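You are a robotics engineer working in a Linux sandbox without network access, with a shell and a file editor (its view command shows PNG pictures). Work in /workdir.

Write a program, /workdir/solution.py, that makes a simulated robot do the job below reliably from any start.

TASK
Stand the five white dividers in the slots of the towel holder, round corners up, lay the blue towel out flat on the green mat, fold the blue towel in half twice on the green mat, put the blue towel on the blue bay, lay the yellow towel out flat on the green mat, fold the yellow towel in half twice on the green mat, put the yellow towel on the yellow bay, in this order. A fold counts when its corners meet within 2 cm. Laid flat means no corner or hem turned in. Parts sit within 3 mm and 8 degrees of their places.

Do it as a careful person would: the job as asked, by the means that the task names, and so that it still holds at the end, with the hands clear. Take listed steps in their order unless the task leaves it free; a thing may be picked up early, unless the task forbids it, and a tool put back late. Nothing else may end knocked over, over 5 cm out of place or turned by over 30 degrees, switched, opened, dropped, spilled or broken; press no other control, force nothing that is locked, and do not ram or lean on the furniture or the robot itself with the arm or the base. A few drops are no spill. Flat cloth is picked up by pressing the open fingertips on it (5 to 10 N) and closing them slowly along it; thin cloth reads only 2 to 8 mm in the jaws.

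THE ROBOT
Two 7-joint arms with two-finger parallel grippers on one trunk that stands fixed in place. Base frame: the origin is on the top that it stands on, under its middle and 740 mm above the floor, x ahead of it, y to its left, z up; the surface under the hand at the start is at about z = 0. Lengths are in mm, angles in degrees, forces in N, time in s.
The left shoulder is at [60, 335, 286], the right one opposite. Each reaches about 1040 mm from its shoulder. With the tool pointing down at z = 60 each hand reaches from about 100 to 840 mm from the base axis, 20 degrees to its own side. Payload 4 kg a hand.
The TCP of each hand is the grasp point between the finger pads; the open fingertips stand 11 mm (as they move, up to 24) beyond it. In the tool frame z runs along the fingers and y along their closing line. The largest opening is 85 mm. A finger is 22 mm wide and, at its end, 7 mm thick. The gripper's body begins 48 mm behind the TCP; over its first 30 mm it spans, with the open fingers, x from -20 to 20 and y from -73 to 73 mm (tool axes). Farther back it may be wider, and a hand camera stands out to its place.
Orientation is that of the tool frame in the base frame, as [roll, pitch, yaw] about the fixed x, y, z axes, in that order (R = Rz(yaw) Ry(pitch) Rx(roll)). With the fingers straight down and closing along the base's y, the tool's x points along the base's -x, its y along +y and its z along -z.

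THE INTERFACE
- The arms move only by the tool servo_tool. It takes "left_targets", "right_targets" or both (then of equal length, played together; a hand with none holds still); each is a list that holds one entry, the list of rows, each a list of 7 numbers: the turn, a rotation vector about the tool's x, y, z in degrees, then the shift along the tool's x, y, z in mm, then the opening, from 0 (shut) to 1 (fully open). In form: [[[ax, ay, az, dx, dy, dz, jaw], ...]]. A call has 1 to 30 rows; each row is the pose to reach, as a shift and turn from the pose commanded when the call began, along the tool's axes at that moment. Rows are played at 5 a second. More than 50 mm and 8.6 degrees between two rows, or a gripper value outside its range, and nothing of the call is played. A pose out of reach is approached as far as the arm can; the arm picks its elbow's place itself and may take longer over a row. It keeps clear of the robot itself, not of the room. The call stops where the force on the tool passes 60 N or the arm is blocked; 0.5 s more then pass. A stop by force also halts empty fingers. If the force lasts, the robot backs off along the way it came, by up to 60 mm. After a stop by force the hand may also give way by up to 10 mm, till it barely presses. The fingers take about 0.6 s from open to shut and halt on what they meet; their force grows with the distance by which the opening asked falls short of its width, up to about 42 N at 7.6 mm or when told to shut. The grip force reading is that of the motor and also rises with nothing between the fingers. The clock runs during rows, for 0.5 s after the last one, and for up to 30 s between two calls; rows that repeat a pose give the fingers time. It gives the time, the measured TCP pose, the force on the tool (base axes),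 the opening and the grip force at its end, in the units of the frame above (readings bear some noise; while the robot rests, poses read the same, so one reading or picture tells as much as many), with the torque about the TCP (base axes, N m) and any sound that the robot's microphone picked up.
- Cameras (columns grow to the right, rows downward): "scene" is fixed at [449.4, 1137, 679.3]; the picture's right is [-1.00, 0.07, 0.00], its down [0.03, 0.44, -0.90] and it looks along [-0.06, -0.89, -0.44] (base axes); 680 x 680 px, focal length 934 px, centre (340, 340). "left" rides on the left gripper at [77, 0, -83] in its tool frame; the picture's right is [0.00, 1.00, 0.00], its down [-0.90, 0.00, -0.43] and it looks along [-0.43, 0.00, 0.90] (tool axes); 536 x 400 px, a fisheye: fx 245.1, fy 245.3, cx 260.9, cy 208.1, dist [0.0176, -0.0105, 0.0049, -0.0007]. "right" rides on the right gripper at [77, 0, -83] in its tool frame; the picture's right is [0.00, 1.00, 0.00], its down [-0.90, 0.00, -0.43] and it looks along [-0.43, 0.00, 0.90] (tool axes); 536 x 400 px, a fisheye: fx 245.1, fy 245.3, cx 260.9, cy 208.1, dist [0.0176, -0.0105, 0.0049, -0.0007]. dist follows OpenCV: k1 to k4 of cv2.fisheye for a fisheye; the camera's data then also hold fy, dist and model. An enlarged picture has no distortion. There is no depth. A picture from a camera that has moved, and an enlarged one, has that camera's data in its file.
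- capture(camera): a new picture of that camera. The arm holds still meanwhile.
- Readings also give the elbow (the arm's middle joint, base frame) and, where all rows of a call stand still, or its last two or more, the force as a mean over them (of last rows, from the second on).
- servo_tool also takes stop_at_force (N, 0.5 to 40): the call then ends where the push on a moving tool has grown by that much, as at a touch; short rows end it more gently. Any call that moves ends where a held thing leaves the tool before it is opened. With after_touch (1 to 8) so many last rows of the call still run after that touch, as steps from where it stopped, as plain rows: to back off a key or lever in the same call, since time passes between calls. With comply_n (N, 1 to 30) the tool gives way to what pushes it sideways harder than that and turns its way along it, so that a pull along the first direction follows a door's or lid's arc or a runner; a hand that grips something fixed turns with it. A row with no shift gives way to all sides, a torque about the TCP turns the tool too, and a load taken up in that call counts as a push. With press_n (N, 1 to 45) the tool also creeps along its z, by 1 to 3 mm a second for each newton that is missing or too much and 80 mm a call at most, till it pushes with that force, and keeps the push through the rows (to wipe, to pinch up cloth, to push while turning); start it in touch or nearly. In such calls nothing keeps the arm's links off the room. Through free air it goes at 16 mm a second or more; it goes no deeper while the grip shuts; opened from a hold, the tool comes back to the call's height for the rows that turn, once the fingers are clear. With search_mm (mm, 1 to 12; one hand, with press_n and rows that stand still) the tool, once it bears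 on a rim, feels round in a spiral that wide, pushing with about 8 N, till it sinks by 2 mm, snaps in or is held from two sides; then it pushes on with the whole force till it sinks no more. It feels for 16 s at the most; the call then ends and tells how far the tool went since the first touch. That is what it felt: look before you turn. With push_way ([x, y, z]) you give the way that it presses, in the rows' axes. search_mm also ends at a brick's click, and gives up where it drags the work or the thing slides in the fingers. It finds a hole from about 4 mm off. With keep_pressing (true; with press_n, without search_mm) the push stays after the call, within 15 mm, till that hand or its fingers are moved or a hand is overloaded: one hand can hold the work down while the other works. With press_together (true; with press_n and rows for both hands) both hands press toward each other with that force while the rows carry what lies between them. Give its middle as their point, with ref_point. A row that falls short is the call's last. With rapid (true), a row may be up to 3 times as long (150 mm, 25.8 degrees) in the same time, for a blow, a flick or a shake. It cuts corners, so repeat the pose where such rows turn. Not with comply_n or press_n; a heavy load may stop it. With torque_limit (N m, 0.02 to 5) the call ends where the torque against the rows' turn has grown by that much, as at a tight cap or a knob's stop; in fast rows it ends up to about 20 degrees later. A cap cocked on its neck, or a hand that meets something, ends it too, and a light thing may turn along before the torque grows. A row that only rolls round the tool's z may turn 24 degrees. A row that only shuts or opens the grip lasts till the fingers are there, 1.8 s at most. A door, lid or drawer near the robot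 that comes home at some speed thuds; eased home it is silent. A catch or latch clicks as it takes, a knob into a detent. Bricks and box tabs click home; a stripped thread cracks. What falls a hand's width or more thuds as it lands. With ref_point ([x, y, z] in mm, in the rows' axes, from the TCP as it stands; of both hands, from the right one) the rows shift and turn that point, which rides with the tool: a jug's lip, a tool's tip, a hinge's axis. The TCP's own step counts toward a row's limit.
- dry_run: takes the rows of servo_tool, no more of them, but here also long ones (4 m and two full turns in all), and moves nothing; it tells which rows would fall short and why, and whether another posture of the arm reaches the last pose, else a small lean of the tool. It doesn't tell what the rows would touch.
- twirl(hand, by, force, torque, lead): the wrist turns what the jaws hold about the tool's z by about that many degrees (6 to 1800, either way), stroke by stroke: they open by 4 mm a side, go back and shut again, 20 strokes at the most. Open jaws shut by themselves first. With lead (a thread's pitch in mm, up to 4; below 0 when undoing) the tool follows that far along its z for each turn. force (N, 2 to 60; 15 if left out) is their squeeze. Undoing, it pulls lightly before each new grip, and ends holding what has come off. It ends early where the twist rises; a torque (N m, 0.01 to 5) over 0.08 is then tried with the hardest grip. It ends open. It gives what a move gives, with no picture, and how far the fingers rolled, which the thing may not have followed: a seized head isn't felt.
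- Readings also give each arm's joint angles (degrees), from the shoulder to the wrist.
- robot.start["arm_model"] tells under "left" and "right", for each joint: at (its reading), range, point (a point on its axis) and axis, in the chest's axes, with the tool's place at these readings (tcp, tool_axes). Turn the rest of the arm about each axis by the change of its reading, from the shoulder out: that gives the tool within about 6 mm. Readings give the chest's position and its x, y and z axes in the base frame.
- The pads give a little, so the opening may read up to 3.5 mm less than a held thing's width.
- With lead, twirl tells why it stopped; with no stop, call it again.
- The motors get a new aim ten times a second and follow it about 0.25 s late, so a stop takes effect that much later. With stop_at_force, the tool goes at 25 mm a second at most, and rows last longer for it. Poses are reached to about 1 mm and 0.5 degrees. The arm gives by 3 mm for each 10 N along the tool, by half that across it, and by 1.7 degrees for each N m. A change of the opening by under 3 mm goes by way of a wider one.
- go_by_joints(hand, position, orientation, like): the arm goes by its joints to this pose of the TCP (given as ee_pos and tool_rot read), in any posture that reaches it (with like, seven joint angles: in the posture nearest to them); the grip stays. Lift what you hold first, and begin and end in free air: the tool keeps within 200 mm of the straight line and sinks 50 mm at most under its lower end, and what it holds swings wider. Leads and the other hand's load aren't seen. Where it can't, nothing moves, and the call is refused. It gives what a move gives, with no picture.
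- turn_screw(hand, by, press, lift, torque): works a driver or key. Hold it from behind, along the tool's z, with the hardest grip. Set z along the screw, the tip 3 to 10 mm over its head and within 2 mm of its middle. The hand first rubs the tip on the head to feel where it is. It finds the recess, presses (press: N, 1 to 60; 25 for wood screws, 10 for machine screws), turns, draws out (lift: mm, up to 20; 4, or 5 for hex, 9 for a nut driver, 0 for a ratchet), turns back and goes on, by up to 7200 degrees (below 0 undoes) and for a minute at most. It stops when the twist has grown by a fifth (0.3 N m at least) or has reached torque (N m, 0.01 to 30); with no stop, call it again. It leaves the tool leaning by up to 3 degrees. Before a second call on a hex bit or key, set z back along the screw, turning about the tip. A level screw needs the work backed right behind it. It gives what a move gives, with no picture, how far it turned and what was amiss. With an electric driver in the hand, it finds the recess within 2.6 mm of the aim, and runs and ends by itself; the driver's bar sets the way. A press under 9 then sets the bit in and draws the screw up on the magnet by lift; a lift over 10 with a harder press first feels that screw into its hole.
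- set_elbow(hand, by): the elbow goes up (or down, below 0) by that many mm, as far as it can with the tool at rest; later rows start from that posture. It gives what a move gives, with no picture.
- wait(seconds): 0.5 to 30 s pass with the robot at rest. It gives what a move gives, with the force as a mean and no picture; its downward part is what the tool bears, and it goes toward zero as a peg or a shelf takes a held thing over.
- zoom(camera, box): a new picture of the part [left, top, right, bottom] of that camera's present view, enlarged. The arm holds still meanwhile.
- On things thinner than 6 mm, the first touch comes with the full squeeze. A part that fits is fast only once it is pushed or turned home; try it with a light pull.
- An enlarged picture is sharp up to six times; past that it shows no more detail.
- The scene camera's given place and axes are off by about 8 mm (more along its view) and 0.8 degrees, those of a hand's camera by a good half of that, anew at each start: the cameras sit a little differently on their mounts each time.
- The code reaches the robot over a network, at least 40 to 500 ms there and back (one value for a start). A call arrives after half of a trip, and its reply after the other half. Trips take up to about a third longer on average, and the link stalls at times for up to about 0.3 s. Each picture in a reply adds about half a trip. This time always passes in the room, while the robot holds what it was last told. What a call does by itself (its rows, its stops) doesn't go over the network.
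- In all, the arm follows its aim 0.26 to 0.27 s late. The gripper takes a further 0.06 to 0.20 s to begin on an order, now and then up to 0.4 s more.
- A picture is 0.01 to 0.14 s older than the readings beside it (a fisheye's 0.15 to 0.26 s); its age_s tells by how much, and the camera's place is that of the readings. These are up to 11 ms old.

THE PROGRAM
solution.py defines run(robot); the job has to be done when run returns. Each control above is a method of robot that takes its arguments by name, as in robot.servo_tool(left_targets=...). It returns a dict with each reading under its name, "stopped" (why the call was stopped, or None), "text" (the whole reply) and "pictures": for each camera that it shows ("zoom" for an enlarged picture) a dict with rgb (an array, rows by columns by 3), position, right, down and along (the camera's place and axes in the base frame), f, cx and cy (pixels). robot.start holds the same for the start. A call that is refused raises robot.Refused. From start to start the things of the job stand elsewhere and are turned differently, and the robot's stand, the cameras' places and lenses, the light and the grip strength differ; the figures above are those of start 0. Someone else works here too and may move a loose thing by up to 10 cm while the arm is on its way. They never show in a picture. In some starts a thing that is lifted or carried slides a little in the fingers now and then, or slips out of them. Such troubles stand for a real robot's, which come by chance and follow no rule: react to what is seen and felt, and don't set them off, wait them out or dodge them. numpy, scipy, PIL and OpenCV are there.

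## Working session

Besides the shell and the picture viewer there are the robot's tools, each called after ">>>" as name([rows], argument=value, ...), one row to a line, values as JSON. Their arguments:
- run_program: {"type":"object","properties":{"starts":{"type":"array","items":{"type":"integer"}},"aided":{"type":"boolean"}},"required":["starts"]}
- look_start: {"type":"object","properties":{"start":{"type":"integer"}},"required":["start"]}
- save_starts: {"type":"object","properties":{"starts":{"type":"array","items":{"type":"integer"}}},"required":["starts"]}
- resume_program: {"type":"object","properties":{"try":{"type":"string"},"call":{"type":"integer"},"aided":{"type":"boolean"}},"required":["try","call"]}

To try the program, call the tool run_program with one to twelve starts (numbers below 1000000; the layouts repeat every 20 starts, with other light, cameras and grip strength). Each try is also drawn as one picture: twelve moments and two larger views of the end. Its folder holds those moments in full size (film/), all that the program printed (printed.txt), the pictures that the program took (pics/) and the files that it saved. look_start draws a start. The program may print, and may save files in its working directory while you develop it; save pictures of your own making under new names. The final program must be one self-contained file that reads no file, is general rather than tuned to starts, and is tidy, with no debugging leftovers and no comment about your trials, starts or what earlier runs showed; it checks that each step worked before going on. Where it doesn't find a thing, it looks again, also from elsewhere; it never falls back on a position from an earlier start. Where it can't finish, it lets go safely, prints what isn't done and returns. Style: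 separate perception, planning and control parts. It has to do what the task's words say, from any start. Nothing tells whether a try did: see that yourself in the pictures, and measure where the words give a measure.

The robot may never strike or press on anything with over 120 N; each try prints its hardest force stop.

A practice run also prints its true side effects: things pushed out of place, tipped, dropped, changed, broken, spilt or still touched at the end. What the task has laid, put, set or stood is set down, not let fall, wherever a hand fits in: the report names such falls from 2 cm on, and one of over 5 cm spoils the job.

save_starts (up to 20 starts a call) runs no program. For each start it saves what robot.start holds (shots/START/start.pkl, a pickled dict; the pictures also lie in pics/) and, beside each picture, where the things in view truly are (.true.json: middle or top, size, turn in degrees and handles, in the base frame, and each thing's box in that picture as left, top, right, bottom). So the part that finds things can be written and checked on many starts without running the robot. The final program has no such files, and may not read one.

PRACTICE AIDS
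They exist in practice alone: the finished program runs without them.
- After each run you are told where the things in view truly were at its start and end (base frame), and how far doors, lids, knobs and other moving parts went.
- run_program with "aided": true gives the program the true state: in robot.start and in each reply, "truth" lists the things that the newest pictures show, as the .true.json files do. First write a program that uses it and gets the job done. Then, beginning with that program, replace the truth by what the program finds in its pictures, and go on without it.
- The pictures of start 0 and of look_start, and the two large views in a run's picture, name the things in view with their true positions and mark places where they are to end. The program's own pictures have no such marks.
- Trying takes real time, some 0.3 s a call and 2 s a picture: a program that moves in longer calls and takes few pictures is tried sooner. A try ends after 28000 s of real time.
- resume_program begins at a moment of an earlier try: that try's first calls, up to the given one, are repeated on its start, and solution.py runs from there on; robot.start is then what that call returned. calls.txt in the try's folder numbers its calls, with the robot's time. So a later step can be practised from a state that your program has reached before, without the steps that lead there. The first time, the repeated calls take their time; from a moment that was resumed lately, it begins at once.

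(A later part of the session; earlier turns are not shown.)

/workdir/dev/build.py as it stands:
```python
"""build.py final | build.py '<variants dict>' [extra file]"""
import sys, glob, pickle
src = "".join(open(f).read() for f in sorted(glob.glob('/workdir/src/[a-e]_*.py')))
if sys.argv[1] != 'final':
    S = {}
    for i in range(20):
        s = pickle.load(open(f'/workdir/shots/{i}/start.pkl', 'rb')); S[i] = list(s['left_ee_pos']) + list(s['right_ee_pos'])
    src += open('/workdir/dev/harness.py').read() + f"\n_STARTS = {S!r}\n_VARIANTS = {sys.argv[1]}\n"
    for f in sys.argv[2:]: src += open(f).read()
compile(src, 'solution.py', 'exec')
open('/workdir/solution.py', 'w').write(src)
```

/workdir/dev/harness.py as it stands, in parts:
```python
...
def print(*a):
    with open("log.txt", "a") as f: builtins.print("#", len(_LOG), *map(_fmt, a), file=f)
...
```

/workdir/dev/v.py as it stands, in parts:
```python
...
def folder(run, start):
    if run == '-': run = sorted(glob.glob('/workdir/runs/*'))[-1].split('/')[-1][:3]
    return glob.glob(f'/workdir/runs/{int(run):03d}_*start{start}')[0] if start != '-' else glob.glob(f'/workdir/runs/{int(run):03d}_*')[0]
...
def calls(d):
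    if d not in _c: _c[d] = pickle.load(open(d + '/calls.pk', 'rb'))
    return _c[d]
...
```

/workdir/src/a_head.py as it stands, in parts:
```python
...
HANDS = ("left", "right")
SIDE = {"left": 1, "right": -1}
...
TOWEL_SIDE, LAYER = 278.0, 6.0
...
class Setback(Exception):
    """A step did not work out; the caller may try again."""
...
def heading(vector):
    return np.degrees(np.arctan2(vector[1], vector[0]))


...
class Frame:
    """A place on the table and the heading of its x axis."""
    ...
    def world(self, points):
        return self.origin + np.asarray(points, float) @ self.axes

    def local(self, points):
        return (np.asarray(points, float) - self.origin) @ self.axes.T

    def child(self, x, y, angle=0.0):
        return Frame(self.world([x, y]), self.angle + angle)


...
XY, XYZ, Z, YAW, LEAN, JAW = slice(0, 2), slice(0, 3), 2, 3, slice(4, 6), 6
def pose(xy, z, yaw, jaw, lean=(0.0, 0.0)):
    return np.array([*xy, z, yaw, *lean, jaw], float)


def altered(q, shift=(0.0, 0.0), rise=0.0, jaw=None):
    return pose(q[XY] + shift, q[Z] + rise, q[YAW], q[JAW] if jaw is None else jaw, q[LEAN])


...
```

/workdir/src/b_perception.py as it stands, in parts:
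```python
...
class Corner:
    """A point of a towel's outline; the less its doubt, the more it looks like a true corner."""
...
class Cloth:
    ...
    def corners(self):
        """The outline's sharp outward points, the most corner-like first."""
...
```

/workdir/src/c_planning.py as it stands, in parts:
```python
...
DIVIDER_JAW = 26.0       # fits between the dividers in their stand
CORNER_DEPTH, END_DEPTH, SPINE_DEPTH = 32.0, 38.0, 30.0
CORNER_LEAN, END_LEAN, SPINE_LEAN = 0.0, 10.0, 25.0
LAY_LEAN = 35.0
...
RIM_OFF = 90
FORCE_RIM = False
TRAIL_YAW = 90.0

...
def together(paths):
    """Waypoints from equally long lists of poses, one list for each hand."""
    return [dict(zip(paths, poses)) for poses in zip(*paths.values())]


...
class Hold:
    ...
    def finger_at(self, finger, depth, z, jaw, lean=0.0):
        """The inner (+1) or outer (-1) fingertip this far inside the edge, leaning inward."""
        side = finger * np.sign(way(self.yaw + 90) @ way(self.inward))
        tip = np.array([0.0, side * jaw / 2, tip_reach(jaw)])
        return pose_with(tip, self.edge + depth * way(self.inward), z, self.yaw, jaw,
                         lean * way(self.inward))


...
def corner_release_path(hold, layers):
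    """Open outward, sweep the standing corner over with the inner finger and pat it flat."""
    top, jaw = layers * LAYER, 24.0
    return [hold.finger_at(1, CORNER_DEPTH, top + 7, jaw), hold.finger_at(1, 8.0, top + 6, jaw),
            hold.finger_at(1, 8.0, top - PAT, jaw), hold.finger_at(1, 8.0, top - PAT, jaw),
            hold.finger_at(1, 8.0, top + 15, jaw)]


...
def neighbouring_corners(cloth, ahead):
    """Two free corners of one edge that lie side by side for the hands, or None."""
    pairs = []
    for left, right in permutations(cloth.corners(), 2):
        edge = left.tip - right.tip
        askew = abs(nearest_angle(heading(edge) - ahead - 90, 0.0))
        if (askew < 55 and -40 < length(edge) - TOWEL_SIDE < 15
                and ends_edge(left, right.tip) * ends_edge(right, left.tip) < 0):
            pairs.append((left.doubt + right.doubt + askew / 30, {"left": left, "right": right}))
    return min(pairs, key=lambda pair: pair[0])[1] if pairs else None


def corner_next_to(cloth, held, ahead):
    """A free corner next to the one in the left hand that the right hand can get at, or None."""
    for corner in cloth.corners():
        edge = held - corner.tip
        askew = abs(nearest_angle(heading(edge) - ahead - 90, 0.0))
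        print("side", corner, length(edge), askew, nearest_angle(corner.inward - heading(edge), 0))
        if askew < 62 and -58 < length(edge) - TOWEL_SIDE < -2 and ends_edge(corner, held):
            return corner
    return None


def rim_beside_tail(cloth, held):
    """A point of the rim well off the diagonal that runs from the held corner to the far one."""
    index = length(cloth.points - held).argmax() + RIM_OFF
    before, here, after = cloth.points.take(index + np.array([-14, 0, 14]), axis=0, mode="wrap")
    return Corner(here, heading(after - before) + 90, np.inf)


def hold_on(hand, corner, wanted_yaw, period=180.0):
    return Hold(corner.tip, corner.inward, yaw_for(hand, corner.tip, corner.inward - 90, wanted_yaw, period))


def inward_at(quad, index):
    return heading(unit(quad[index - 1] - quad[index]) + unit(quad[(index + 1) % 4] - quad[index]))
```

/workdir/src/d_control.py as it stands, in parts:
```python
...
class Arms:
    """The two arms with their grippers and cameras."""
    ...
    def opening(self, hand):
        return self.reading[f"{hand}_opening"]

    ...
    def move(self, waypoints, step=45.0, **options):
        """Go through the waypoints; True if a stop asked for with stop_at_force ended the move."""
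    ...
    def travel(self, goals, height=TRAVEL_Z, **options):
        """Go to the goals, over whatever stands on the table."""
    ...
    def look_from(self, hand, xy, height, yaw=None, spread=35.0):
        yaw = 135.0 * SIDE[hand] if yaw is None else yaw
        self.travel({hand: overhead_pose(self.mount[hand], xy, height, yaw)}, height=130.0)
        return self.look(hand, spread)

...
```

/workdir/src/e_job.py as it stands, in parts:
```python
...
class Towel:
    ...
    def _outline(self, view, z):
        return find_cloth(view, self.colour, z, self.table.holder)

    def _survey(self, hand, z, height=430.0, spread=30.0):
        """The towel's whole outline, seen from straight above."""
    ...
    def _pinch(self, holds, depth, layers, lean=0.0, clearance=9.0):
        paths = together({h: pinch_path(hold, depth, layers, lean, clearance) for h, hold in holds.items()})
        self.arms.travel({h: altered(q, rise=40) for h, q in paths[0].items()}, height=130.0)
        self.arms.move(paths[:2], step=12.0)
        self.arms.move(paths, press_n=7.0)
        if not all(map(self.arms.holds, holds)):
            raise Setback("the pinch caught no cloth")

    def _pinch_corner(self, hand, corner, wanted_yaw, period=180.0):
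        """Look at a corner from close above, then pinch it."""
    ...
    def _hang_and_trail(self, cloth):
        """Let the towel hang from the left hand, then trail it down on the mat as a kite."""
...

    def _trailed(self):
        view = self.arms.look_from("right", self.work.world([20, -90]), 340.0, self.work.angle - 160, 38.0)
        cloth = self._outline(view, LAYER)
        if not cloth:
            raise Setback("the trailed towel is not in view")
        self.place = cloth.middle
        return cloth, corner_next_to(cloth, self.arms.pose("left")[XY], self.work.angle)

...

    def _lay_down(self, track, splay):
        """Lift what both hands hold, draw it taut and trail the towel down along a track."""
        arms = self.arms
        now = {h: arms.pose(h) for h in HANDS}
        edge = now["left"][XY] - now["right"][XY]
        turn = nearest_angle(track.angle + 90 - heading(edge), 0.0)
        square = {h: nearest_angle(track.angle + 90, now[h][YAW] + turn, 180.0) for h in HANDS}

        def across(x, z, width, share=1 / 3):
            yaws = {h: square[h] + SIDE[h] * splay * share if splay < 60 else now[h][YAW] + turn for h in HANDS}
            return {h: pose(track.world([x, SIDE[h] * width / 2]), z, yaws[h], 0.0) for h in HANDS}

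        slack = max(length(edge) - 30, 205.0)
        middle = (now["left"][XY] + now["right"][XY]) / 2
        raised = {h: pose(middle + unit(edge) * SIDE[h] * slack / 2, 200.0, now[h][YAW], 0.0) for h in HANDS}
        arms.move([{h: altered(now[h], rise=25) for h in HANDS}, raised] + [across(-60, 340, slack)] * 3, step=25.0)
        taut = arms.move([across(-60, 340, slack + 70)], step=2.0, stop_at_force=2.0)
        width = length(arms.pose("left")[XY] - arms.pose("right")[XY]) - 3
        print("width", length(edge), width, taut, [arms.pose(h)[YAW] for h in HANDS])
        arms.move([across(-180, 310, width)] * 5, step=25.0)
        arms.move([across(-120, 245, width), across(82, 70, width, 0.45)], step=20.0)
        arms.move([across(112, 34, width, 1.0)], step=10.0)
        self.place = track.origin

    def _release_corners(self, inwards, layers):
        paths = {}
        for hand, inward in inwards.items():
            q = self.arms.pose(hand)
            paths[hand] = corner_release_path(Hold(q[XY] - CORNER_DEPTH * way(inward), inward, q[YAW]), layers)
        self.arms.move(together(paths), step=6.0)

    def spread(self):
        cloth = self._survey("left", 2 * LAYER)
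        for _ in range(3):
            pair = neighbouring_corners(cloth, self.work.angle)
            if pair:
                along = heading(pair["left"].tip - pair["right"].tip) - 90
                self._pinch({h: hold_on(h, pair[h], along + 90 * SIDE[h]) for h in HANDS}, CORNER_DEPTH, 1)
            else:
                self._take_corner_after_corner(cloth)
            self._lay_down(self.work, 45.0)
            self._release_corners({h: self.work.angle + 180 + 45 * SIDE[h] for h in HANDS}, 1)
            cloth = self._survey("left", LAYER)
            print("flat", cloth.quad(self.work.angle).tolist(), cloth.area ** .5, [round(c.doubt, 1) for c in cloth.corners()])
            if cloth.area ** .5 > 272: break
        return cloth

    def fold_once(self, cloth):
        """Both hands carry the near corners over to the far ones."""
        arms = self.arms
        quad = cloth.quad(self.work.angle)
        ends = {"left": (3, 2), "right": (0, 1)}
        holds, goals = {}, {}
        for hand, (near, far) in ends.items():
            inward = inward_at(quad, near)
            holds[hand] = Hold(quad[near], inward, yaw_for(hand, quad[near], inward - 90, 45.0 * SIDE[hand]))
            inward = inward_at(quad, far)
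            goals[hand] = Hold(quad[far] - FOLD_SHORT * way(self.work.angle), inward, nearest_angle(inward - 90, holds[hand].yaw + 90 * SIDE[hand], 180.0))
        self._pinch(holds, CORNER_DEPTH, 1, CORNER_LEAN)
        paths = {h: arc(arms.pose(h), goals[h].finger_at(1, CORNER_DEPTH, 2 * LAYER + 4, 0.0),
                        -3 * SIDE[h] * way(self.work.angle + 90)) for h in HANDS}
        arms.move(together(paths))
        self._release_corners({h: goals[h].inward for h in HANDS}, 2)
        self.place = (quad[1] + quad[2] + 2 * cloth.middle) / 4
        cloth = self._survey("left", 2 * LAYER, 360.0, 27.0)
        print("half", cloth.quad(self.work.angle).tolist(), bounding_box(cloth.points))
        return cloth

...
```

>>> run_program(starts=[0,1,2,5], aided=true)

```text
start 0: the program ran to its end; ended at 221 s after 100 calls; force stops 0; side effects: towel blue is still touched; picture: runs/015_start0/film.png
truly, at the start (base frame, mm): white divider middle [599.0, -442.0, 44.0], turned 18.0 degrees; white divider middle [586.0, -402.0, 44.0], turned 18.0 degrees; white divider middle [573.0, -362.0, 44.0], turned 18.0 degrees; white divider middle [560.0, -322.0, 44.0], turned 18.0 degrees; white divider middle [547.0, -282.0, 44.0], turned 18.0 degrees; blue towel middle [281.0, 348.0, 23.0], its own corners [[221.0, 386.0, 3.0], [297.0, 330.0, 4.0], [364.0, 234.0, 12.0], [226.0, 411.0, 38.0]], 27% lying open; green mat top [365.0, 60.0, 0.0], turned -90.0 degrees; blue bay top [305.0, -237.0, 12.0], turned -90.0 degrees; yellow towel middle [481.0, 348.0, 23.0], its own corners [[421.0, 386.0, 3.0], [497.0, 330.0, 4.0], [566.0, 236.0, 12.0], [426.0, 409.0, 37.0]], 27% lying open; yellow bay top [305.0, -433.0, 12.0], turned -90.0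 degrees; divider stand middle [573.0, -362.0, 9.0], turned 18.0 degrees; wooden towel holder middle [315.0, -335.0, 13.0], turned -90.0 degrees
truly, at the end (base frame, mm): white divider middle [599.0, -442.0, 44.0], turned 18.0 degrees; white divider middle [586.0, -402.0, 44.0], turned 18.0 degrees; white divider middle [573.0, -362.0, 44.0], turned 18.0 degrees; white divider middle [560.0, -322.0, 44.0], turned 18.0 degrees; white divider middle [547.0, -282.0, 44.0], turned 18.0 degrees; blue towel middle [301.0, 162.0, 110.0], its own corners [[357.0, 62.0, 59.0], [309.0, 159.0, 290.0], [252.0, 194.0, 54.0], [299.0, 161.0, 9.0]], 17% lying open; green mat top [365.0, 60.0, 0.0], turned -90.0 degrees; blue bay top [305.0, -237.0, 12.0], turned -90.0 degrees; yellow towel middle [481.0, 348.0, 23.0], its own corners [[421.0, 386.0, 3.0], [497.0, 330.0, 4.0], [566.0, 236.0, 12.0], [426.0, 409.0, 37.0]], 27% lying open; yellow bay top [305.0, -433.0, 12.0], turned -90.0 degrees; wooden towel holder middle [315.0, -335.0, 13.0], turned -90.0 degrees

start 1: the program ran to its end; ended at 223 s after 100 calls; force stops 0; side effects: towel yellow is still touched; picture: runs/015_start1/film.png
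truly, at the start (base frame, mm): white divider middle [578.0, -422.0, 44.0], turned -9.0 degrees; white divider middle [584.0, -380.0, 44.0], turned -9.0 degrees; white divider middle [591.0, -339.0, 44.0], turned -9.0 degrees; white divider middle [598.0, -297.0, 44.0], turned -9.0 degrees; white divider middle [605.0, -256.0, 44.0], turned -9.0 degrees; blue towel middle [281.0, 348.0, 23.0], its own corners [[221.0, 386.0, 3.0], [297.0, 330.0, 4.0], [364.0, 234.0, 12.0], [226.0, 411.0, 38.0]], 27% lying open; green mat top [365.0, 60.0, 0.0], turned -90.0 degrees; blue bay top [305.0, -237.0, 12.0], turned -90.0 degrees; yellow towel middle [481.0, 348.0, 23.0], its own corners [[421.0, 386.0, 3.0], [497.0, 330.0, 4.0], [566.0, 236.0, 12.0], [426.0, 409.0, 37.0]], 27% lying open; yellow bay top [305.0, -433.0, 12.0], turned -90.0 degrees; wooden towel holder middle [315.0, -335.0, 13.0], turned -90.0 degrees; divider stand middle [591.0, -339.0, 9.0], turned -9.0 degrees
truly, at the end (base frame, mm): white divider middle [578.0, -422.0, 44.0], turned -9.0 degrees; white divider middle [584.0, -380.0, 44.0], turned -9.0 degrees; white divider middle [591.0, -339.0, 44.0], turned -9.0 degrees; white divider middle [598.0, -297.0, 44.0], turned -9.0 degrees; white divider middle [605.0, -256.0, 44.0], turned -9.0 degrees; blue towel middle [281.0, 348.0, 23.0], its own corners [[221.0, 386.0, 3.0], [297.0, 330.0, 4.0], [364.0, 234.0, 12.0], [226.0, 411.0, 38.0]], 27% lying open; green mat top [365.0, 60.0, 0.0], turned -90.0 degrees; blue bay top [318.0, -217.0, 12.0], turned -93.0 degrees; yellow towel middle [366.0, 70.0, 3.0], its own corners [[502.0, -68.0, 6.0], [503.0, 203.0, 4.0], [249.0, 190.0, 1.0], [256.0, -43.0, 4.0]], 96% lying open; yellow bay top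 [306.0, -412.0, 12.0], turned -93.0 degrees; wooden towel holder middle [322.0, -315.0, 13.0], turned -93.0 degrees; divider stand middle [591.0, -339.0, 9.0], turned -9.0 degrees

start 2: the program ran to its end; ended at 201 s after 100 calls; force stops 0; side effects: towel blue is still touched; picture: runs/015_start2/film.png
truly, at the start (base frame, mm): white divider middle [542.0, -426.0, 44.0], turned -4.0 degrees; white divider middle [545.0, -384.0, 44.0], turned -4.0 degrees; white divider middle [548.0, -342.0, 44.0], turned -4.0 degrees; white divider middle [551.0, -300.0, 44.0], turned -4.0 degrees; white divider middle [553.0, -258.0, 44.0], turned -4.0 degrees; blue towel middle [281.0, 348.0, 23.0], its own corners [[221.0, 386.0, 3.0], [297.0, 330.0, 4.0], [364.0, 234.0, 12.0], [226.0, 411.0, 38.0]], 27% lying open; green mat top [365.0, 60.0, 0.0], turned -90.0 degrees; blue bay top [305.0, -237.0, 12.0], turned -90.0 degrees; yellow towel middle [481.0, 348.0, 23.0], its own corners [[421.0, 386.0, 3.0], [497.0, 330.0, 4.0], [566.0, 236.0, 12.0], [426.0, 409.0, 37.0]], 27% lying open; yellow bay top [305.0, -433.0, 12.0], turned -90.0 degrees; divider stand middle [548.0, -342.0, 9.0], turned -4.0 degrees; wooden towel holder middle [315.0, -335.0, 13.0], turned -90.0 degrees
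truly, at the end (base frame, mm): white divider middle [542.0, -426.0, 44.0], turned -4.0 degrees; white divider middle [545.0, -384.0, 44.0], turned -4.0 degrees; white divider middle [548.0, -342.0, 44.0], turned -4.0 degrees; white divider middle [551.0, -300.0, 44.0], turned -4.0 degrees; white divider middle [553.0, -258.0, 44.0], turned -4.0 degrees; blue towel middle [372.0, 59.0, 3.0], its own corners [[258.0, -60.0, 2.0], [510.0, -76.0, 10.0], [507.0, 196.0, 3.0], [257.0, 173.0, 2.0]], 99% lying open; green mat top [365.0, 60.0, 0.0], turned -90.0 degrees; blue bay top [305.0, -237.0, 12.0], turned -90.0 degrees; yellow towel middle [481.0, 348.0, 23.0], its own corners [[421.0, 386.0, 3.0], [497.0, 330.0, 4.0], [566.0, 236.0, 12.0], [426.0, 409.0, 37.0]], 27% lying open; yellow bay top [305.0, -433.0, 12.0], turned -90.0 degrees; wooden towel holder middle [315.0, -335.0, 13.0], turned -90.0 degrees; divider stand middle [548.0, -342.0, 9.0], turned -4.0 degrees

start 5: the program ran to its end; ended at 141 s after 80 calls; force stops 0; side effects: towel yellow is still touched; picture: runs/015_start5/film.png
truly, at the start (base frame, mm): white divider middle [565.0, -410.0, 44.0], turned -21.0 degrees; white divider middle [580.0, -370.0, 44.0], turned -21.0 degrees; white divider middle [595.0, -331.0, 44.0], turned -21.0 degrees; white divider middle [610.0, -292.0, 44.0], turned -21.0 degrees; white divider middle [624.0, -253.0, 44.0], turned -21.0 degrees; blue towel middle [281.0, 348.0, 23.0], its own corners [[221.0, 386.0, 3.0], [297.0, 330.0, 4.0], [364.0, 234.0, 12.0], [226.0, 411.0, 38.0]], 27% lying open; green mat top [365.0, 60.0, 0.0], turned -90.0 degrees; blue bay top [305.0, -237.0, 12.0], turned -90.0 degrees; yellow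 towel middle [481.0, 348.0, 23.0], its own corners [[421.0, 386.0, 3.0], [497.0, 330.0, 4.0], [566.0, 236.0, 12.0], [426.0, 409.0, 37.0]], 27% lying open; yellow bay top [305.0, -433.0, 12.0], turned -90.0 degrees; divider stand middle [595.0, -331.0, 9.0], turned -21.0 degrees; wooden towel holder middle [315.0, -335.0, 13.0], turned -90.0 degrees
truly, at the end (base frame, mm): white divider middle [565.0, -410.0, 44.0], turned -21.0 degrees; white divider middle [580.0, -370.0, 44.0], turned -21.0 degrees; white divider middle [595.0, -331.0, 44.0], turned -21.0 degrees; white divider middle [610.0, -292.0, 44.0], turned -21.0 degrees; white divider middle [624.0, -253.0, 44.0], turned -21.0 degrees; blue towel middle [281.0, 348.0, 23.0], its own corners [[221.0, 386.0, 3.0], [297.0, 330.0, 4.0], [364.0, 234.0, 12.0], [226.0, 411.0, 38.0]], 27% lying open; green mat top [365.0, 60.0, 0.0], turned -90.0 degrees; blue bay top [305.0, -237.0, 12.0], turned -90.0 degrees; yellow towel middle [440.0, 91.0, 6.0], its own corners [[471.0, -97.0, 3.0], [433.0, 30.0, 8.0], [442.0, 261.0, 30.0], [283.0, 103.0, 3.0]], 66% lying open; yellow bay top [305.0, -433.0, 12.0], turned -90.0 degrees; wooden towel holder middle [315.0, -335.0, 13.0], turned -90.0 degrees; divider stand middle [595.0, -331.0, 9.0], turned -21.0 degrees
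```

```bash
cd /workdir && python3 dev/tw.py - - 'survey|trailed|put_away' | grep -v 'File "' && python3 dev/v.py pics '15:0,1,2,5:trailed' 300 5
```

```text
== start 0
# 0 variant 0 {'SLOTS': (), 'COLOURS': ('blue',)}
# 59 corner [[363.3 235.9] 129.3 1.3]
  T68 spread blue c[430  73  13] top37 open0.4 [269  16   3] [364  86  32] [606 134  21] [435  14   3]
# 68 side [[373.0 -27.0] 91.4 3.0] 283.4 55.5 56.9
# 68 side [[605.0 151.7] -103.6 5.5] 18.1 175.2 -18.4
# 68 side [[271.1 16.9] 24.1 6.0] 355.1 70.8 4.9
# 68 side [[613.4 123.0] 151.5 6.0] 12.6 33.3 28.2
# 68 rim [[337.9 -8.1] 61.3 inf]
# 73 width 277.2 311.5 True [202.7 -118.2]
  T80 spread blue c[462  88   7] top35 open0.66 [525 -97   3] [442  40   8] [425 272  19] [309  57   9]
# 80 side [[523.7 -95.5] 100.5 1.0] 380.8 14.8 -4.3
# 80 side [[309.9 57.1] 10.0 1.4] 245.3 28.5 -51.6
# 83 corner [[309.7 56.8] 10.9 1.4]
# 88 width 225.4 243.8 True [285.2 -285.2]
  T96 spread blue c[369  54   5] top27 open0.9 [227 -82   3] [257 192   3] [510 172   9] [504 -71   9]
# 96 flat [[229.4 -79.8] [503.4 -71.0] [506.9 179.6] [258.2 190.2]] 259.9 [1.0 1.3 1.4 3.2]
# 100 NOTE spread/_lay_down [stopped in row 17 (right hand): the held thing left the tool; the commanded pose is now the measured one]
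# 100 CRASH Traceback (most recent call last):
<run_path>.Setback: stopped in row 17 (right hand): the held thing left the tool; the commanded pose is now the measured one
# 100 real 286.5
== start 1
# 0 variant 1 {'SLOTS': (), 'COLOURS': ('yellow',)}
# 59 corner [[565.2 239.0] 131.4 1.6]
  T68 spread yell c[435  88   8] top31 open0.62 [261  38   3] [403  94   3] [608 124  31] [421  34   3]
# 68 side [[263.6 38.5] 24.7 1.5] 353.4 74.5 9.2
# 68 side [[391.9 -33.6] 90.5 2.8] 269.8 51.9 52.4
# 71 corner [[393.2 -33.5] 90.0 3.1]
# 76 width 249.3 266.6 True [105.1 -104.7]
  T84 spread yell c[426  36   6] top24 open0.78 [ 351 -129   24] [281 121  17] [521 202  11] [453 -28   2]
# 84 flat [[348.0 -128.5] [509.1 -87.8] [520.1 202.7] [278.3 122.2]] 242.7 [1.6 2.0 2.1 3.3]
# 89 width 218.8 241.8 True [105.0 -105.1]
  T97 spread yell c[366  70   3] top10 open0.99 [502 -68   6] [505 200   4] [230 210   3] [233 -67   3]
# 97 flat [[234.5 -64.4] [500.7 -67.0] [502.4 199.4] [229.8 207.3]] 272.7 [1.5 1.5 1.6 1.9]
# 100 CRASH Traceback (most recent call last):
<run_path>.Setback: the pinch caught no cloth
# 100 real 266.3
== start 2
# 0 variant 2 {'SLOTS': (), 'COLOURS': ('blue',), 'FORCE_RIM': True}
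# 60 corner [[363.8 236.3] 129.2 1.6]
  T69 spread blue c[440  68   9] top32 open0.7 [290 -22   3] [412 116   3] [605 131  21] [398  -3   3]
# 69 side [[291.9 -21.1] 33.4 0.9] 348.1 64.0 7.5
# 69 side [[428.2 -72.8] 98.9 2.2] 269.9 40.9 49.8
# 69 rim [[375.8 -47.0] 61.5 inf]
# 74 width 261.2 296.9 False [191.9 -128.7]
  T81 spread blue c[454  85   5] top20 open0.79 [ 496 -104    3] [281  65   3] [431 267  20] [476  32   3]
# 81 side [[495.3 -101.0] 98.9 0.9] 373.2 10.0 -1.1
# 81 side [[283.4 64.9] 6.7 1.2] 249.7 36.1 -47.1
# 84 corner [[282.5 65.5] 6.8 1.1]
# 89 width 227.2 243.1 True [285.0 -285.0]
  T97 spread blue c[372  59   3] top10 open1.0 [236 -83   3] [511 -75  10] [507 197   3] [235 195   3]
# 97 flat [[237.6 -80.9] [510.3 -75.6] [504.8 194.7] [236.2 192.4]] 274.7 [0.9 1.1 1.5 1.6]
# 100 CRASH Traceback (most recent call last):
<run_path>.Setback: the pinch caught no cloth
# 100 real 267.2
== start 5
# 0 variant 5 {'SLOTS': (), 'COLOURS': ('yellow',), 'FORCE_RIM': True}
# 59 corner [[564.6 237.7] 131.2 2.0]
  T68 spread yell c[444  71  12] top32 open0.47 [292  22   5] [370 118   3] [607 123  30] [469  29   3]
# 68 side [[395.8 -21.7] 86.1 3.3] 257.7 54.1 50.1
# 68 rim [[364.7 -3.0] 56.0 inf]
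# 73 width 247.9 276.1 True [201.4 -124.9]
  T80 spread yell c[440  91   6] top30 open0.66 [471 -97   3] [433  30   8] [442 261  30] [283 103   3]
# 80 side [[470.1 -94.1] 92.1 1.5] 354.2 5.7 -3.7
# 80 side [[285.2 103.5] -4.0 1.9] 215.0 44.0 -50.0
# 80 side [[561.0 6.6] 176.1 2.8] 281.7 26.6 59.4
# 80 side [[453.0 269.6] -129.3 6.7] 21.8 121.1 19.5
# 80 side [[423.9 270.1] -54.1 8.7] 15.8 138.5 -5.7
# 80 CRASH Traceback (most recent call last):
<run_path>.Setback: no second corner came free
# 80 real 180.7
10 tiles
```

```bash
cd /workdir && python3 dev/v.py pics '15:0,1,2,5:trailed' 15:0:96 15:1:71,84,97 15:2:97 380 4; python3 dev/v.py calls 15 2 98 100;  python3 dev/v.py calls 15 1 98 100; python3 dev/v.py calls 15 0 97 100; python3 - <<'EOF'
import sys; sys.path.insert(0,'/workdir/dev')
from v import *
log=calls(folder(15,1))[0]
last=None
for n,c in enumerate(log,1):
    for t in c[3].get('truth') or []:
        if 'holder' in t['name'] and t['centre']!=last: print(n,c[1],t['centre'],c[3].get('clock')); last=t['centre']
EOF
```

```text
12 tiles
98 servo fold_once/_pinch/travel  l 22 [244.6 184.9  66.8] F [0.5 0.1 0.3] o 40.7 r 22 [246.3 -72.7  69.7] F [-0.3 -0.8 -0.5] o 41.1
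99 servo fold_once/_pinch  l 5 [245.2 184.   28.8] F [ 0.1  0.3 -0.1] o 40.7 r 5 [245.5 -72.5  29. ] F [-1.3 -0.3  0. ] o 41.1
100 servo fold_once/_pinch {'press_n': 7.0} l 16 [256.7 171.7  27.5] F [-1.6  2.1  7.2] o 3.2 r 16 [258.2 -58.7  27.4] F [-2.8 -0.7  7.4] o 0.0
98 servo fold_once/_pinch/travel  l 22 [238.  198.4  68. ] F [ 0.2 -0.5  0. ] o 40.7 r 22 [243.4 -56.   69.2] F [ 1.2 -0.7  0.9] o 40.8
99 servo fold_once/_pinch  l 5 [238.9 198.8  29.2] F [-0.2 -0.3  0.8] o 40.7 r 5 [243.  -57.   29.6] F [ 0.4  0.2 -1. ] o 40.8
100 servo fold_once/_pinch {'press_n': 7.0} l 16 [250.9 185.8  27.6] F [0.6 3.  9.1] o 0.0 r 16 [256.2 -41.8  27.1] F [-2.4 -1.6  7.7] o 4.4
97 servo spread/_pinch/travel  l 24 [263.9 182.3  70. ] F [ 0.  -0.1 -0.2] o 41.2 r 24 [237.8 -70.8  65.6] F [-0.1  0.5 -0.7] o 41.1
98 servo spread/_pinch  l 5 [266.  182.5  27.2] F [0.2 0.1 0.5] o 41.2 r 5 [235.3 -73.3  30.3] F [ 0.  -0.3  0.1] o 41.1
99 servo spread/_pinch {'press_n': 7.0} l 16 [276.5 165.1  27.6] F [0.3 2.1 6.3] o 3.4 r 16 [251.1 -56.7  27.6] F [-1.5 -2.3  7.1] o 2.4
100 servo spread/_lay_down  l 19 [310.2 162.1 313.7] F [-0.1 -0.2 -0.9] o 3.4 r 19 [306.8 -46.2 314.5] F [-0.1  1.2  0.8] o 0.1
1 __init__/travel/_untwist [315.0, -335.0, 13.0] 2.3
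86 spread/_pinch [324.0, -316.0, 13.0] 178.6
87 spread/_pinch [322.0, -315.0, 13.0] 182.6
```

View /workdir/pics/sheet.jpg

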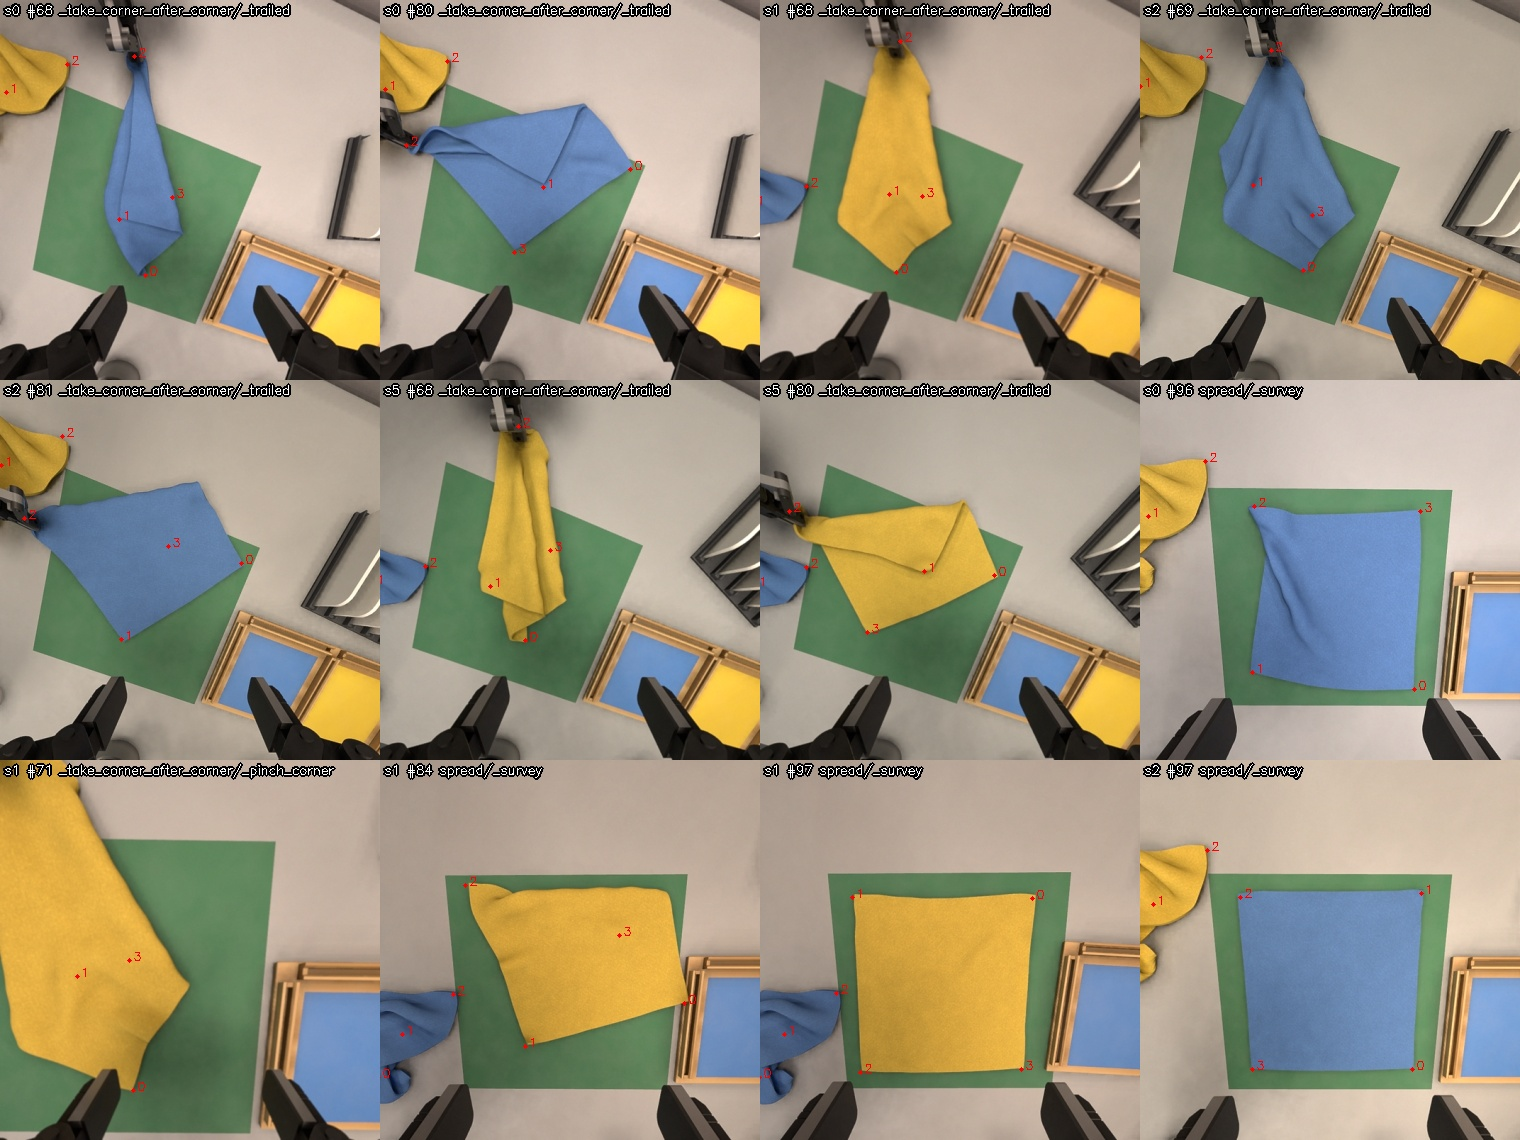

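```bash
cd /workdir && sed -n '95,101p' runs/015_start2/calls.txt | cut -c1-150; cat > dev/x_pinch.py <<'EOF'
def _truth(robot, colour, hand="left"):
    r = robot.wait(seconds=0.5)
    return [t for t in r["truth"] if t["name"] == colour + " towel"][0]
def _path(hold, D, C, lean0, lean1, sym):
    out = []
    for s in np.r_[np.zeros(3), np.linspace(0, 1, 11), np.ones(2)]:
        jaw = (D + C + sym) * (1 - s); lean = lean0 + (lean1 - lean0) * s
        out.append(hold.finger_at(1, D + sym * (1 - s), max(LAYER, (jaw + 7) * np.sin(np.radians(lean)) + 2), jaw, lean))
    return out
def _custom_run(robot):
    robot.start = {**robot.wait(seconds=0.5), "pictures": {h: robot.capture(camera=h)["pictures"][h] for h in HANDS}}
    arms = Arms(robot)
    V = [(32, 9, 0, 0, 0, 7), (32, 9, 8, 8, 0, 7), (32, 9, 6, 20, 0, 7), (32, 9, 0, 0, 0, 12), (42, 9, 0, 0, 0, 7), (32, 9, 0, 0, 20, 7), (32, 9, 18, 18, 0, 5)]
    for rep in range(2):
      for v in V:
        robot.capture(camera="scene")
        c = np.array(_truth(robot, "blue")["own_corners"]); mid = c.mean(axis=0)
        order = [int(((c - mid)[:, :2] @ d).argmax()) for d in ((-1, -1), (1, -1), (1, 1), (-1, 1))]
        quad = c[order][:, :2]
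        idx = {"left": 3, "right": 0} if rep == 0 else {"left": 2, "right": 1}
        holds = {h: hold_on(h, Corner(quad[i], inward_at(quad, i), 0), 90 * SIDE[h]) for h, i in idx.items()}
        paths = together({h: _path(hold, *v[:5]) for h, hold in holds.items()})
        arms.travel({h: altered(q, rise=25) for h, q in paths[0].items()}, height=60.0)
        arms.move(paths[:2], step=12.0)
        arms.move(paths, press_n=float(v[5]))
        robot.capture(camera="scene"); c1 = np.array(_truth(robot, "blue")["own_corners"])[order]
        o1 = {h: arms.opening(h) for h in HANDS}; q1 = {h: arms.pose(h) for h in HANDS}
        try: arms.move([{h: holds[h].finger_at(1, v[0] + 15, 50, 0.0) for h in HANDS}], step=15.0)
        except Setback as e: print(e)
        robot.capture(camera="scene"); c2 = np.array(_truth(robot, "blue")["own_corners"])[order]
        o2 = {h: arms.opening(h) for h in HANDS}
        try: arms.move([{h: holds[h].finger_at(1, v[0], 10, 0.0) for h in HANDS}], step=15.0)
        except Setback as e: print(e)
        arms.move(together({h: corner_release_path(holds[h], 1) for h in HANDS}), step=6.0)
        robot.capture(camera="scene"); c3 = np.array(_truth(robot, "blue")["own_corners"])[order]
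        for h, i in idx.items():
            f = Frame(holds[h].edge, holds[h].inward)
            print(rep, v, h[0], "z", q1[h][Z], "o", o1[h], "tip", f.local(c1[i, :2]), c1[i, 2], "| lifted o", o2[h], "tipz", c2[i, 2] - 50, "| back", f.local(c3[i, :2]), c3[i, 2])
EOF
python3 dev/build.py '{}' dev/x_pinch.py
```

```text
95 189.0 s servo_tool
96 190.1 s wait
97 190.1 s zoom
98 195.3 s servo_tool
99 196.9 s servo_tool
100 200.7 s servo_tool
```

>>> resume_program(try="015_start2", call=96, aided=true)

```text
start 2: the program ran to its end; ended at 448 s after 199 calls; force stops 0; side effects: none; picture: runs/016_start2/film.png
truly, at the start (base frame, mm): white divider middle [542.0, -426.0, 44.0], turned -4.0 degrees; white divider middle [545.0, -384.0, 44.0], turned -4.0 degrees; white divider middle [548.0, -342.0, 44.0], turned -4.0 degrees; white divider middle [551.0, -300.0, 44.0], turned -4.0 degrees; white divider middle [553.0, -258.0, 44.0], turned -4.0 degrees; blue towel middle [281.0, 348.0, 23.0], its own corners [[221.0, 386.0, 3.0], [297.0, 330.0, 4.0], [364.0, 234.0, 12.0], [226.0, 411.0, 38.0]], 27% lying open; green mat top [365.0, 60.0, 0.0], turned -90.0 degrees; blue bay top [305.0, -237.0, 12.0], turned -90.0 degrees; yellow towel middle [481.0, 348.0, 23.0], its own corners [[421.0, 386.0, 3.0], [497.0, 330.0, 4.0], [566.0, 236.0, 12.0], [426.0, 409.0, 37.0]], 27% lying open; yellow bay top [305.0, -433.0, 12.0], turned -90.0 degrees; divider stand middle [548.0, -342.0, 9.0], turned -4.0 degrees; wooden towel holder middle [315.0, -335.0, 13.0], turned -90.0 degrees
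truly, at the end (base frame, mm): white divider middle [542.0, -426.0, 44.0], turned -4.0 degrees; white divider middle [545.0, -384.0, 44.0], turned -4.0 degrees; white divider middle [548.0, -342.0, 44.0], turned -4.0 degrees; white divider middle [551.0, -300.0, 44.0], turned -4.0 degrees; white divider middle [553.0, -258.0, 44.0], turned -4.0 degrees; blue towel middle [377.0, 67.0, 3.0], its own corners [[245.0, -75.0, 3.0], [514.0, -60.0, 6.0], [508.0, 206.0, 3.0], [241.0, 195.0, 10.0]], 100% lying open; green mat top [365.0, 60.0, 0.0], turned -90.0 degrees; blue bay top [305.0, -237.0, 12.0], turned -90.0 degrees; yellow towel middle [481.0, 348.0, 23.0], its own corners [[421.0, 386.0, 3.0], [497.0, 330.0, 4.0], [566.0, 236.0, 12.0], [426.0, 409.0, 37.0]], 27% lying open; yellow bay top [305.0, -433.0, 12.0], turned -90.0 degrees; divider stand middle [548.0, -342.0, 9.0], turned -4.0 degrees; wooden towel holder middle [315.0, -335.0, 13.0], turned -90.0 degrees
```

```bash
cd /workdir && ls -d runs/016*; cut -c1-200 runs/016*/log.txt
```

```text
runs/016_start2
# 0 variant 5 {}
# 17 0 [32 9 0 0 0 7] l z 27.5 o 3.0 tip [29.0 0.5] 2.0 | lifted o 3.0 tipz -4.0 | back [5.0 0.7] 8.0
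# 17 0 [32 9 0 0 0 7] r z 27.4 o 0.0 tip [30.4 0.2] 2.0 | lifted o 0.0 tipz -47.0 | back [8.5 1.3] 3.0
# 31 0 [32 9 8 8 0 7] l z 26.8 o 3.5 tip [29.0 -1.0] 7.0 | lifted o 3.5 tipz 2.0 | back [-1.4 -1.4] 9.0
# 31 0 [32 9 8 8 0 7] r z 26.5 o 3.2 tip [31.8 0.5] 4.0 | lifted o 2.9 tipz 0.0 | back [-1.4 0.0] 3.0
# 45 0 [32 9 6 20 0 7] l z 26.9 o 3.3 tip [29.7 -0.4] 7.0 | lifted o 3.6 tipz 2.0 | back [-1.4 -1.4] 9.0
# 45 0 [32 9 6 20 0 7] r z 25.2 o 3.8 tip [31.8 -1.0] 4.0 | lifted o 2.6 tipz 0.0 | back [-4.2 1.5] 3.0
# 59 0 [32 9 0 0 0 12] l z 26.9 o 2.8 tip [29.0 0.4] 8.0 | lifted o 2.8 tipz 1.0 | back [2.1 -0.7] 10.0
# 59 0 [32 9 0 0 0 12] r z 27.3 o 2.9 tip [31.8 0.5] 5.0 | lifted o 2.9 tipz -3.0 | back [1.4 -0.0] 5.0
# 73 0 [42 9 0 0 0 7] l z 26.9 o 4.8 tip [38.9 0.2] 15.0 | lifted o 4.8 tipz 10.0 | back [-1.4 -1.4] 9.0
# 73 0 [42 9 0 0 0 7] r z 27.2 o 4.1 tip [41.7 3.3] 14.0 | lifted o 4.1 tipz 8.0 | back [0.7 -0.7] 6.0
# 87 0 [32 9 0 0 20 7] l z 27.3 o 5.7 tip [33.2 -2.7] 11.0 | lifted o 5.2 tipz 6.0 | back [-6.6 -10.5] 6.0
# 87 0 [32 9 0 0 20 7] r z 27.1 o 4.6 tip [34.7 0.3] 10.0 | lifted o 4.1 tipz 3.0 | back [-7.8 2.2] 4.0
# 101 0 [32 9 18 18 0 5] l z 27.7 o 3.1 tip [30.4 -0.4] 4.0 | lifted o 3.1 tipz 0.0 | back [2.8 -0.1] 10.0
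# 101 0 [32 9 18 18 0 5] r z 25.9 o 2.9 tip [31.9 1.2] 3.0 | lifted o 2.8 tipz -2.0 | back [0.0 1.4] 3.0
# 115 1 [32 9 0 0 0 7] l z 27.2 o 3.2 tip [28.3 0.7] 3.0 | lifted o 3.2 tipz -4.0 | back [1.4 -0.0] 3.0
# 115 1 [32 9 0 0 0 7] r z 27.8 o 3.4 tip [30.4 -1.2] 13.0 | lifted o 3.4 tipz 4.0 | back [4.2 -0.1] 7.0
# 129 1 [32 9 8 8 0 7] l z 26.7 o 3.1 tip [30.4 1.6] 5.0 | lifted o 3.1 tipz -2.0 | back [-0.7 0.7] 6.0
# 129 1 [32 9 8 8 0 7] r z 26.7 o 4.1 tip [29.0 -1.2] 13.0 | lifted o 4.1 tipz 6.0 | back [2.1 -2.2] 10.0
# 143 1 [32 9 6 20 0 7] l z 24.9 o 3.0 tip [26.9 1.0] 12.0 | lifted o 2.8 tipz 8.0 | back [-0.7 -0.7] 6.0
# 143 1 [32 9 6 20 0 7] r z 25.2 o 4.6 tip [26.8 -2.0] 11.0 | lifted o 4.6 tipz 6.0 | back [-1.4 -1.4] 9.0
# 157 1 [32 9 0 0 0 12] l z 27.2 o 2.8 tip [28.3 -0.6] 5.0 | lifted o 2.8 tipz -5.0 | back [-1.4 -1.4] 4.0
# 157 1 [32 9 0 0 0 12] r z 26.7 o 4.5 tip [26.8 -2.0] 13.0 | lifted o 4.5 tipz 4.0 | back [-2.1 -0.7] 9.0
# 171 1 [42 9 0 0 0 7] l z 27.1 o 4.6 tip [38.9 -1.8] 5.0 | lifted o 4.5 tipz 0.0 | back [1.4 -0.0] 3.0
# 171 1 [42 9 0 0 0 7] r z 27.3 o 4.5 tip [38.9 -1.7] 11.0 | lifted o 4.5 tipz 3.0 | back [-0.1 -2.8] 8.0
# 185 1 [32 9 0 0 20 7] l z 27.3 o 3.8 tip [31.9 2.5] 3.0 | lifted o 3.6 tipz -4.0 | back [-18.3 2.0] 3.0
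# 185 1 [32 9 0 0 20 7] r z 26.8 o 5.0 tip [33.1 -3.2] 11.0 | lifted o 5.0 tipz 3.0 | back [-6.2 -15.4] 10.0
# 199 1 [32 9 18 18 0 5] l z 25.9 o 3.9 tip [31.9 2.2] 2.0 | lifted o 3.1 tipz -3.0 | back [2.3 3.4] 3.0
# 199 1 [32 9 18 18 0 5] r z 25.8 o 4.2 tip [29.1 1.0] 14.0 | lifted o 4.2 tipz 11.0 | back [0.7 -0.7] 6.0
# 199 real 494.8
```

```bash
cd /workdir && python3 - <<'EOF'
p='src/c_planning.py'; s=open(p).read()
s=s.replace("CORNER_DEPTH, END_DEPTH, SPINE_DEPTH = 32.0, 38.0, 30.0","CORNER_DEPTH, END_DEPTH = 42.0, 38.0")
s=s.replace("CORNER_LEAN, END_LEAN, SPINE_LEAN = 0.0, 10.0, 25.0","CORNER_LEAN, END_LEAN, SPINE_LEAN = 5.0, 10.0, 25.0")
a=s.index("def corner_next_to"); b=s.index("def rim_beside_tail")
s=s[:a]+s[b:]
s=s.replace("askew < 55 and","askew < 72 and").replace("FORCE_RIM = False\n","")
open(p,'w').write(s)
p='src/e_job.py'; s=open(p).read()
a=s.index("    def _trailed("); b=s.index("    def _lay_down(")
s=s[:a]+'''    def _free_an_edge(self, cloth):
        """Hung from a corner and a point beside the opposite one, the towel lets one edge trail."""
        arms = self.arms
        self._pinch_corner("left", cloth.corners()[0], 90.0, 360.0)
        self._hang_and_trail(cloth)
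        cloth = self._outline(arms.look_from("right", self.work.world([-30, -70]), 320.0, self.work.angle - 160), LAYER)
        if not cloth:
            raise Setback("the trailed towel is not in view")
        rim = rim_beside_tail(cloth, arms.pose("left")[XY])
        print("rim", rim)
        self._pinch({"right": hold_on("right", rim, -180.0)}, END_DEPTH, 1, CORNER_LEAN)
        self._lay_down(self.work.child(15.0, 20.0, 28.0), 80.0)
        arms.move([{h: altered(arms.pose(h), rise=8, jaw=40.0) for h in HANDS}] * 2)

'''+s[b:]
a=s.index("    def spread("); b=s.index("    def fold_once(")
s=s[:a]+'''    def spread(self):
        for _ in range(5):
            cloth = self._survey("left", LAYER)
            print("state", cloth.quad(self.work.angle).tolist(), cloth.area ** .5, [round(c.doubt, 1) for c in cloth.corners()])
            if cloth.area ** .5 > 271: break
            pair = neighbouring_corners(cloth, self.work.angle)
            if pair:
                along = heading(pair["left"].tip - pair["right"].tip) - 90
                self._pinch({h: hold_on(h, pair[h], along + 90 * SIDE[h]) for h in HANDS}, CORNER_DEPTH, 1, CORNER_LEAN)
                self._lay_down(self.work, 45.0)
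                self._release_corners({h: self.work.angle + 180 + 45 * SIDE[h] for h in HANDS}, 1)
            else:
                self._free_an_edge(cloth)
        return cloth

'''+s[b:]
s=s.replace("press_n=7.0","press_n=8.0").replace('''            raise Setback("the pinch caught no cloth")
''','''            raise Setback("the pinch caught no cloth")
        print("pinch", [self.arms.opening(h) for h in holds])
''')
open(p,'w').write(s)
EOF
python3 dev/build.py '{"all":{"SLOTS":()}}'
```

```text
(no output)
```

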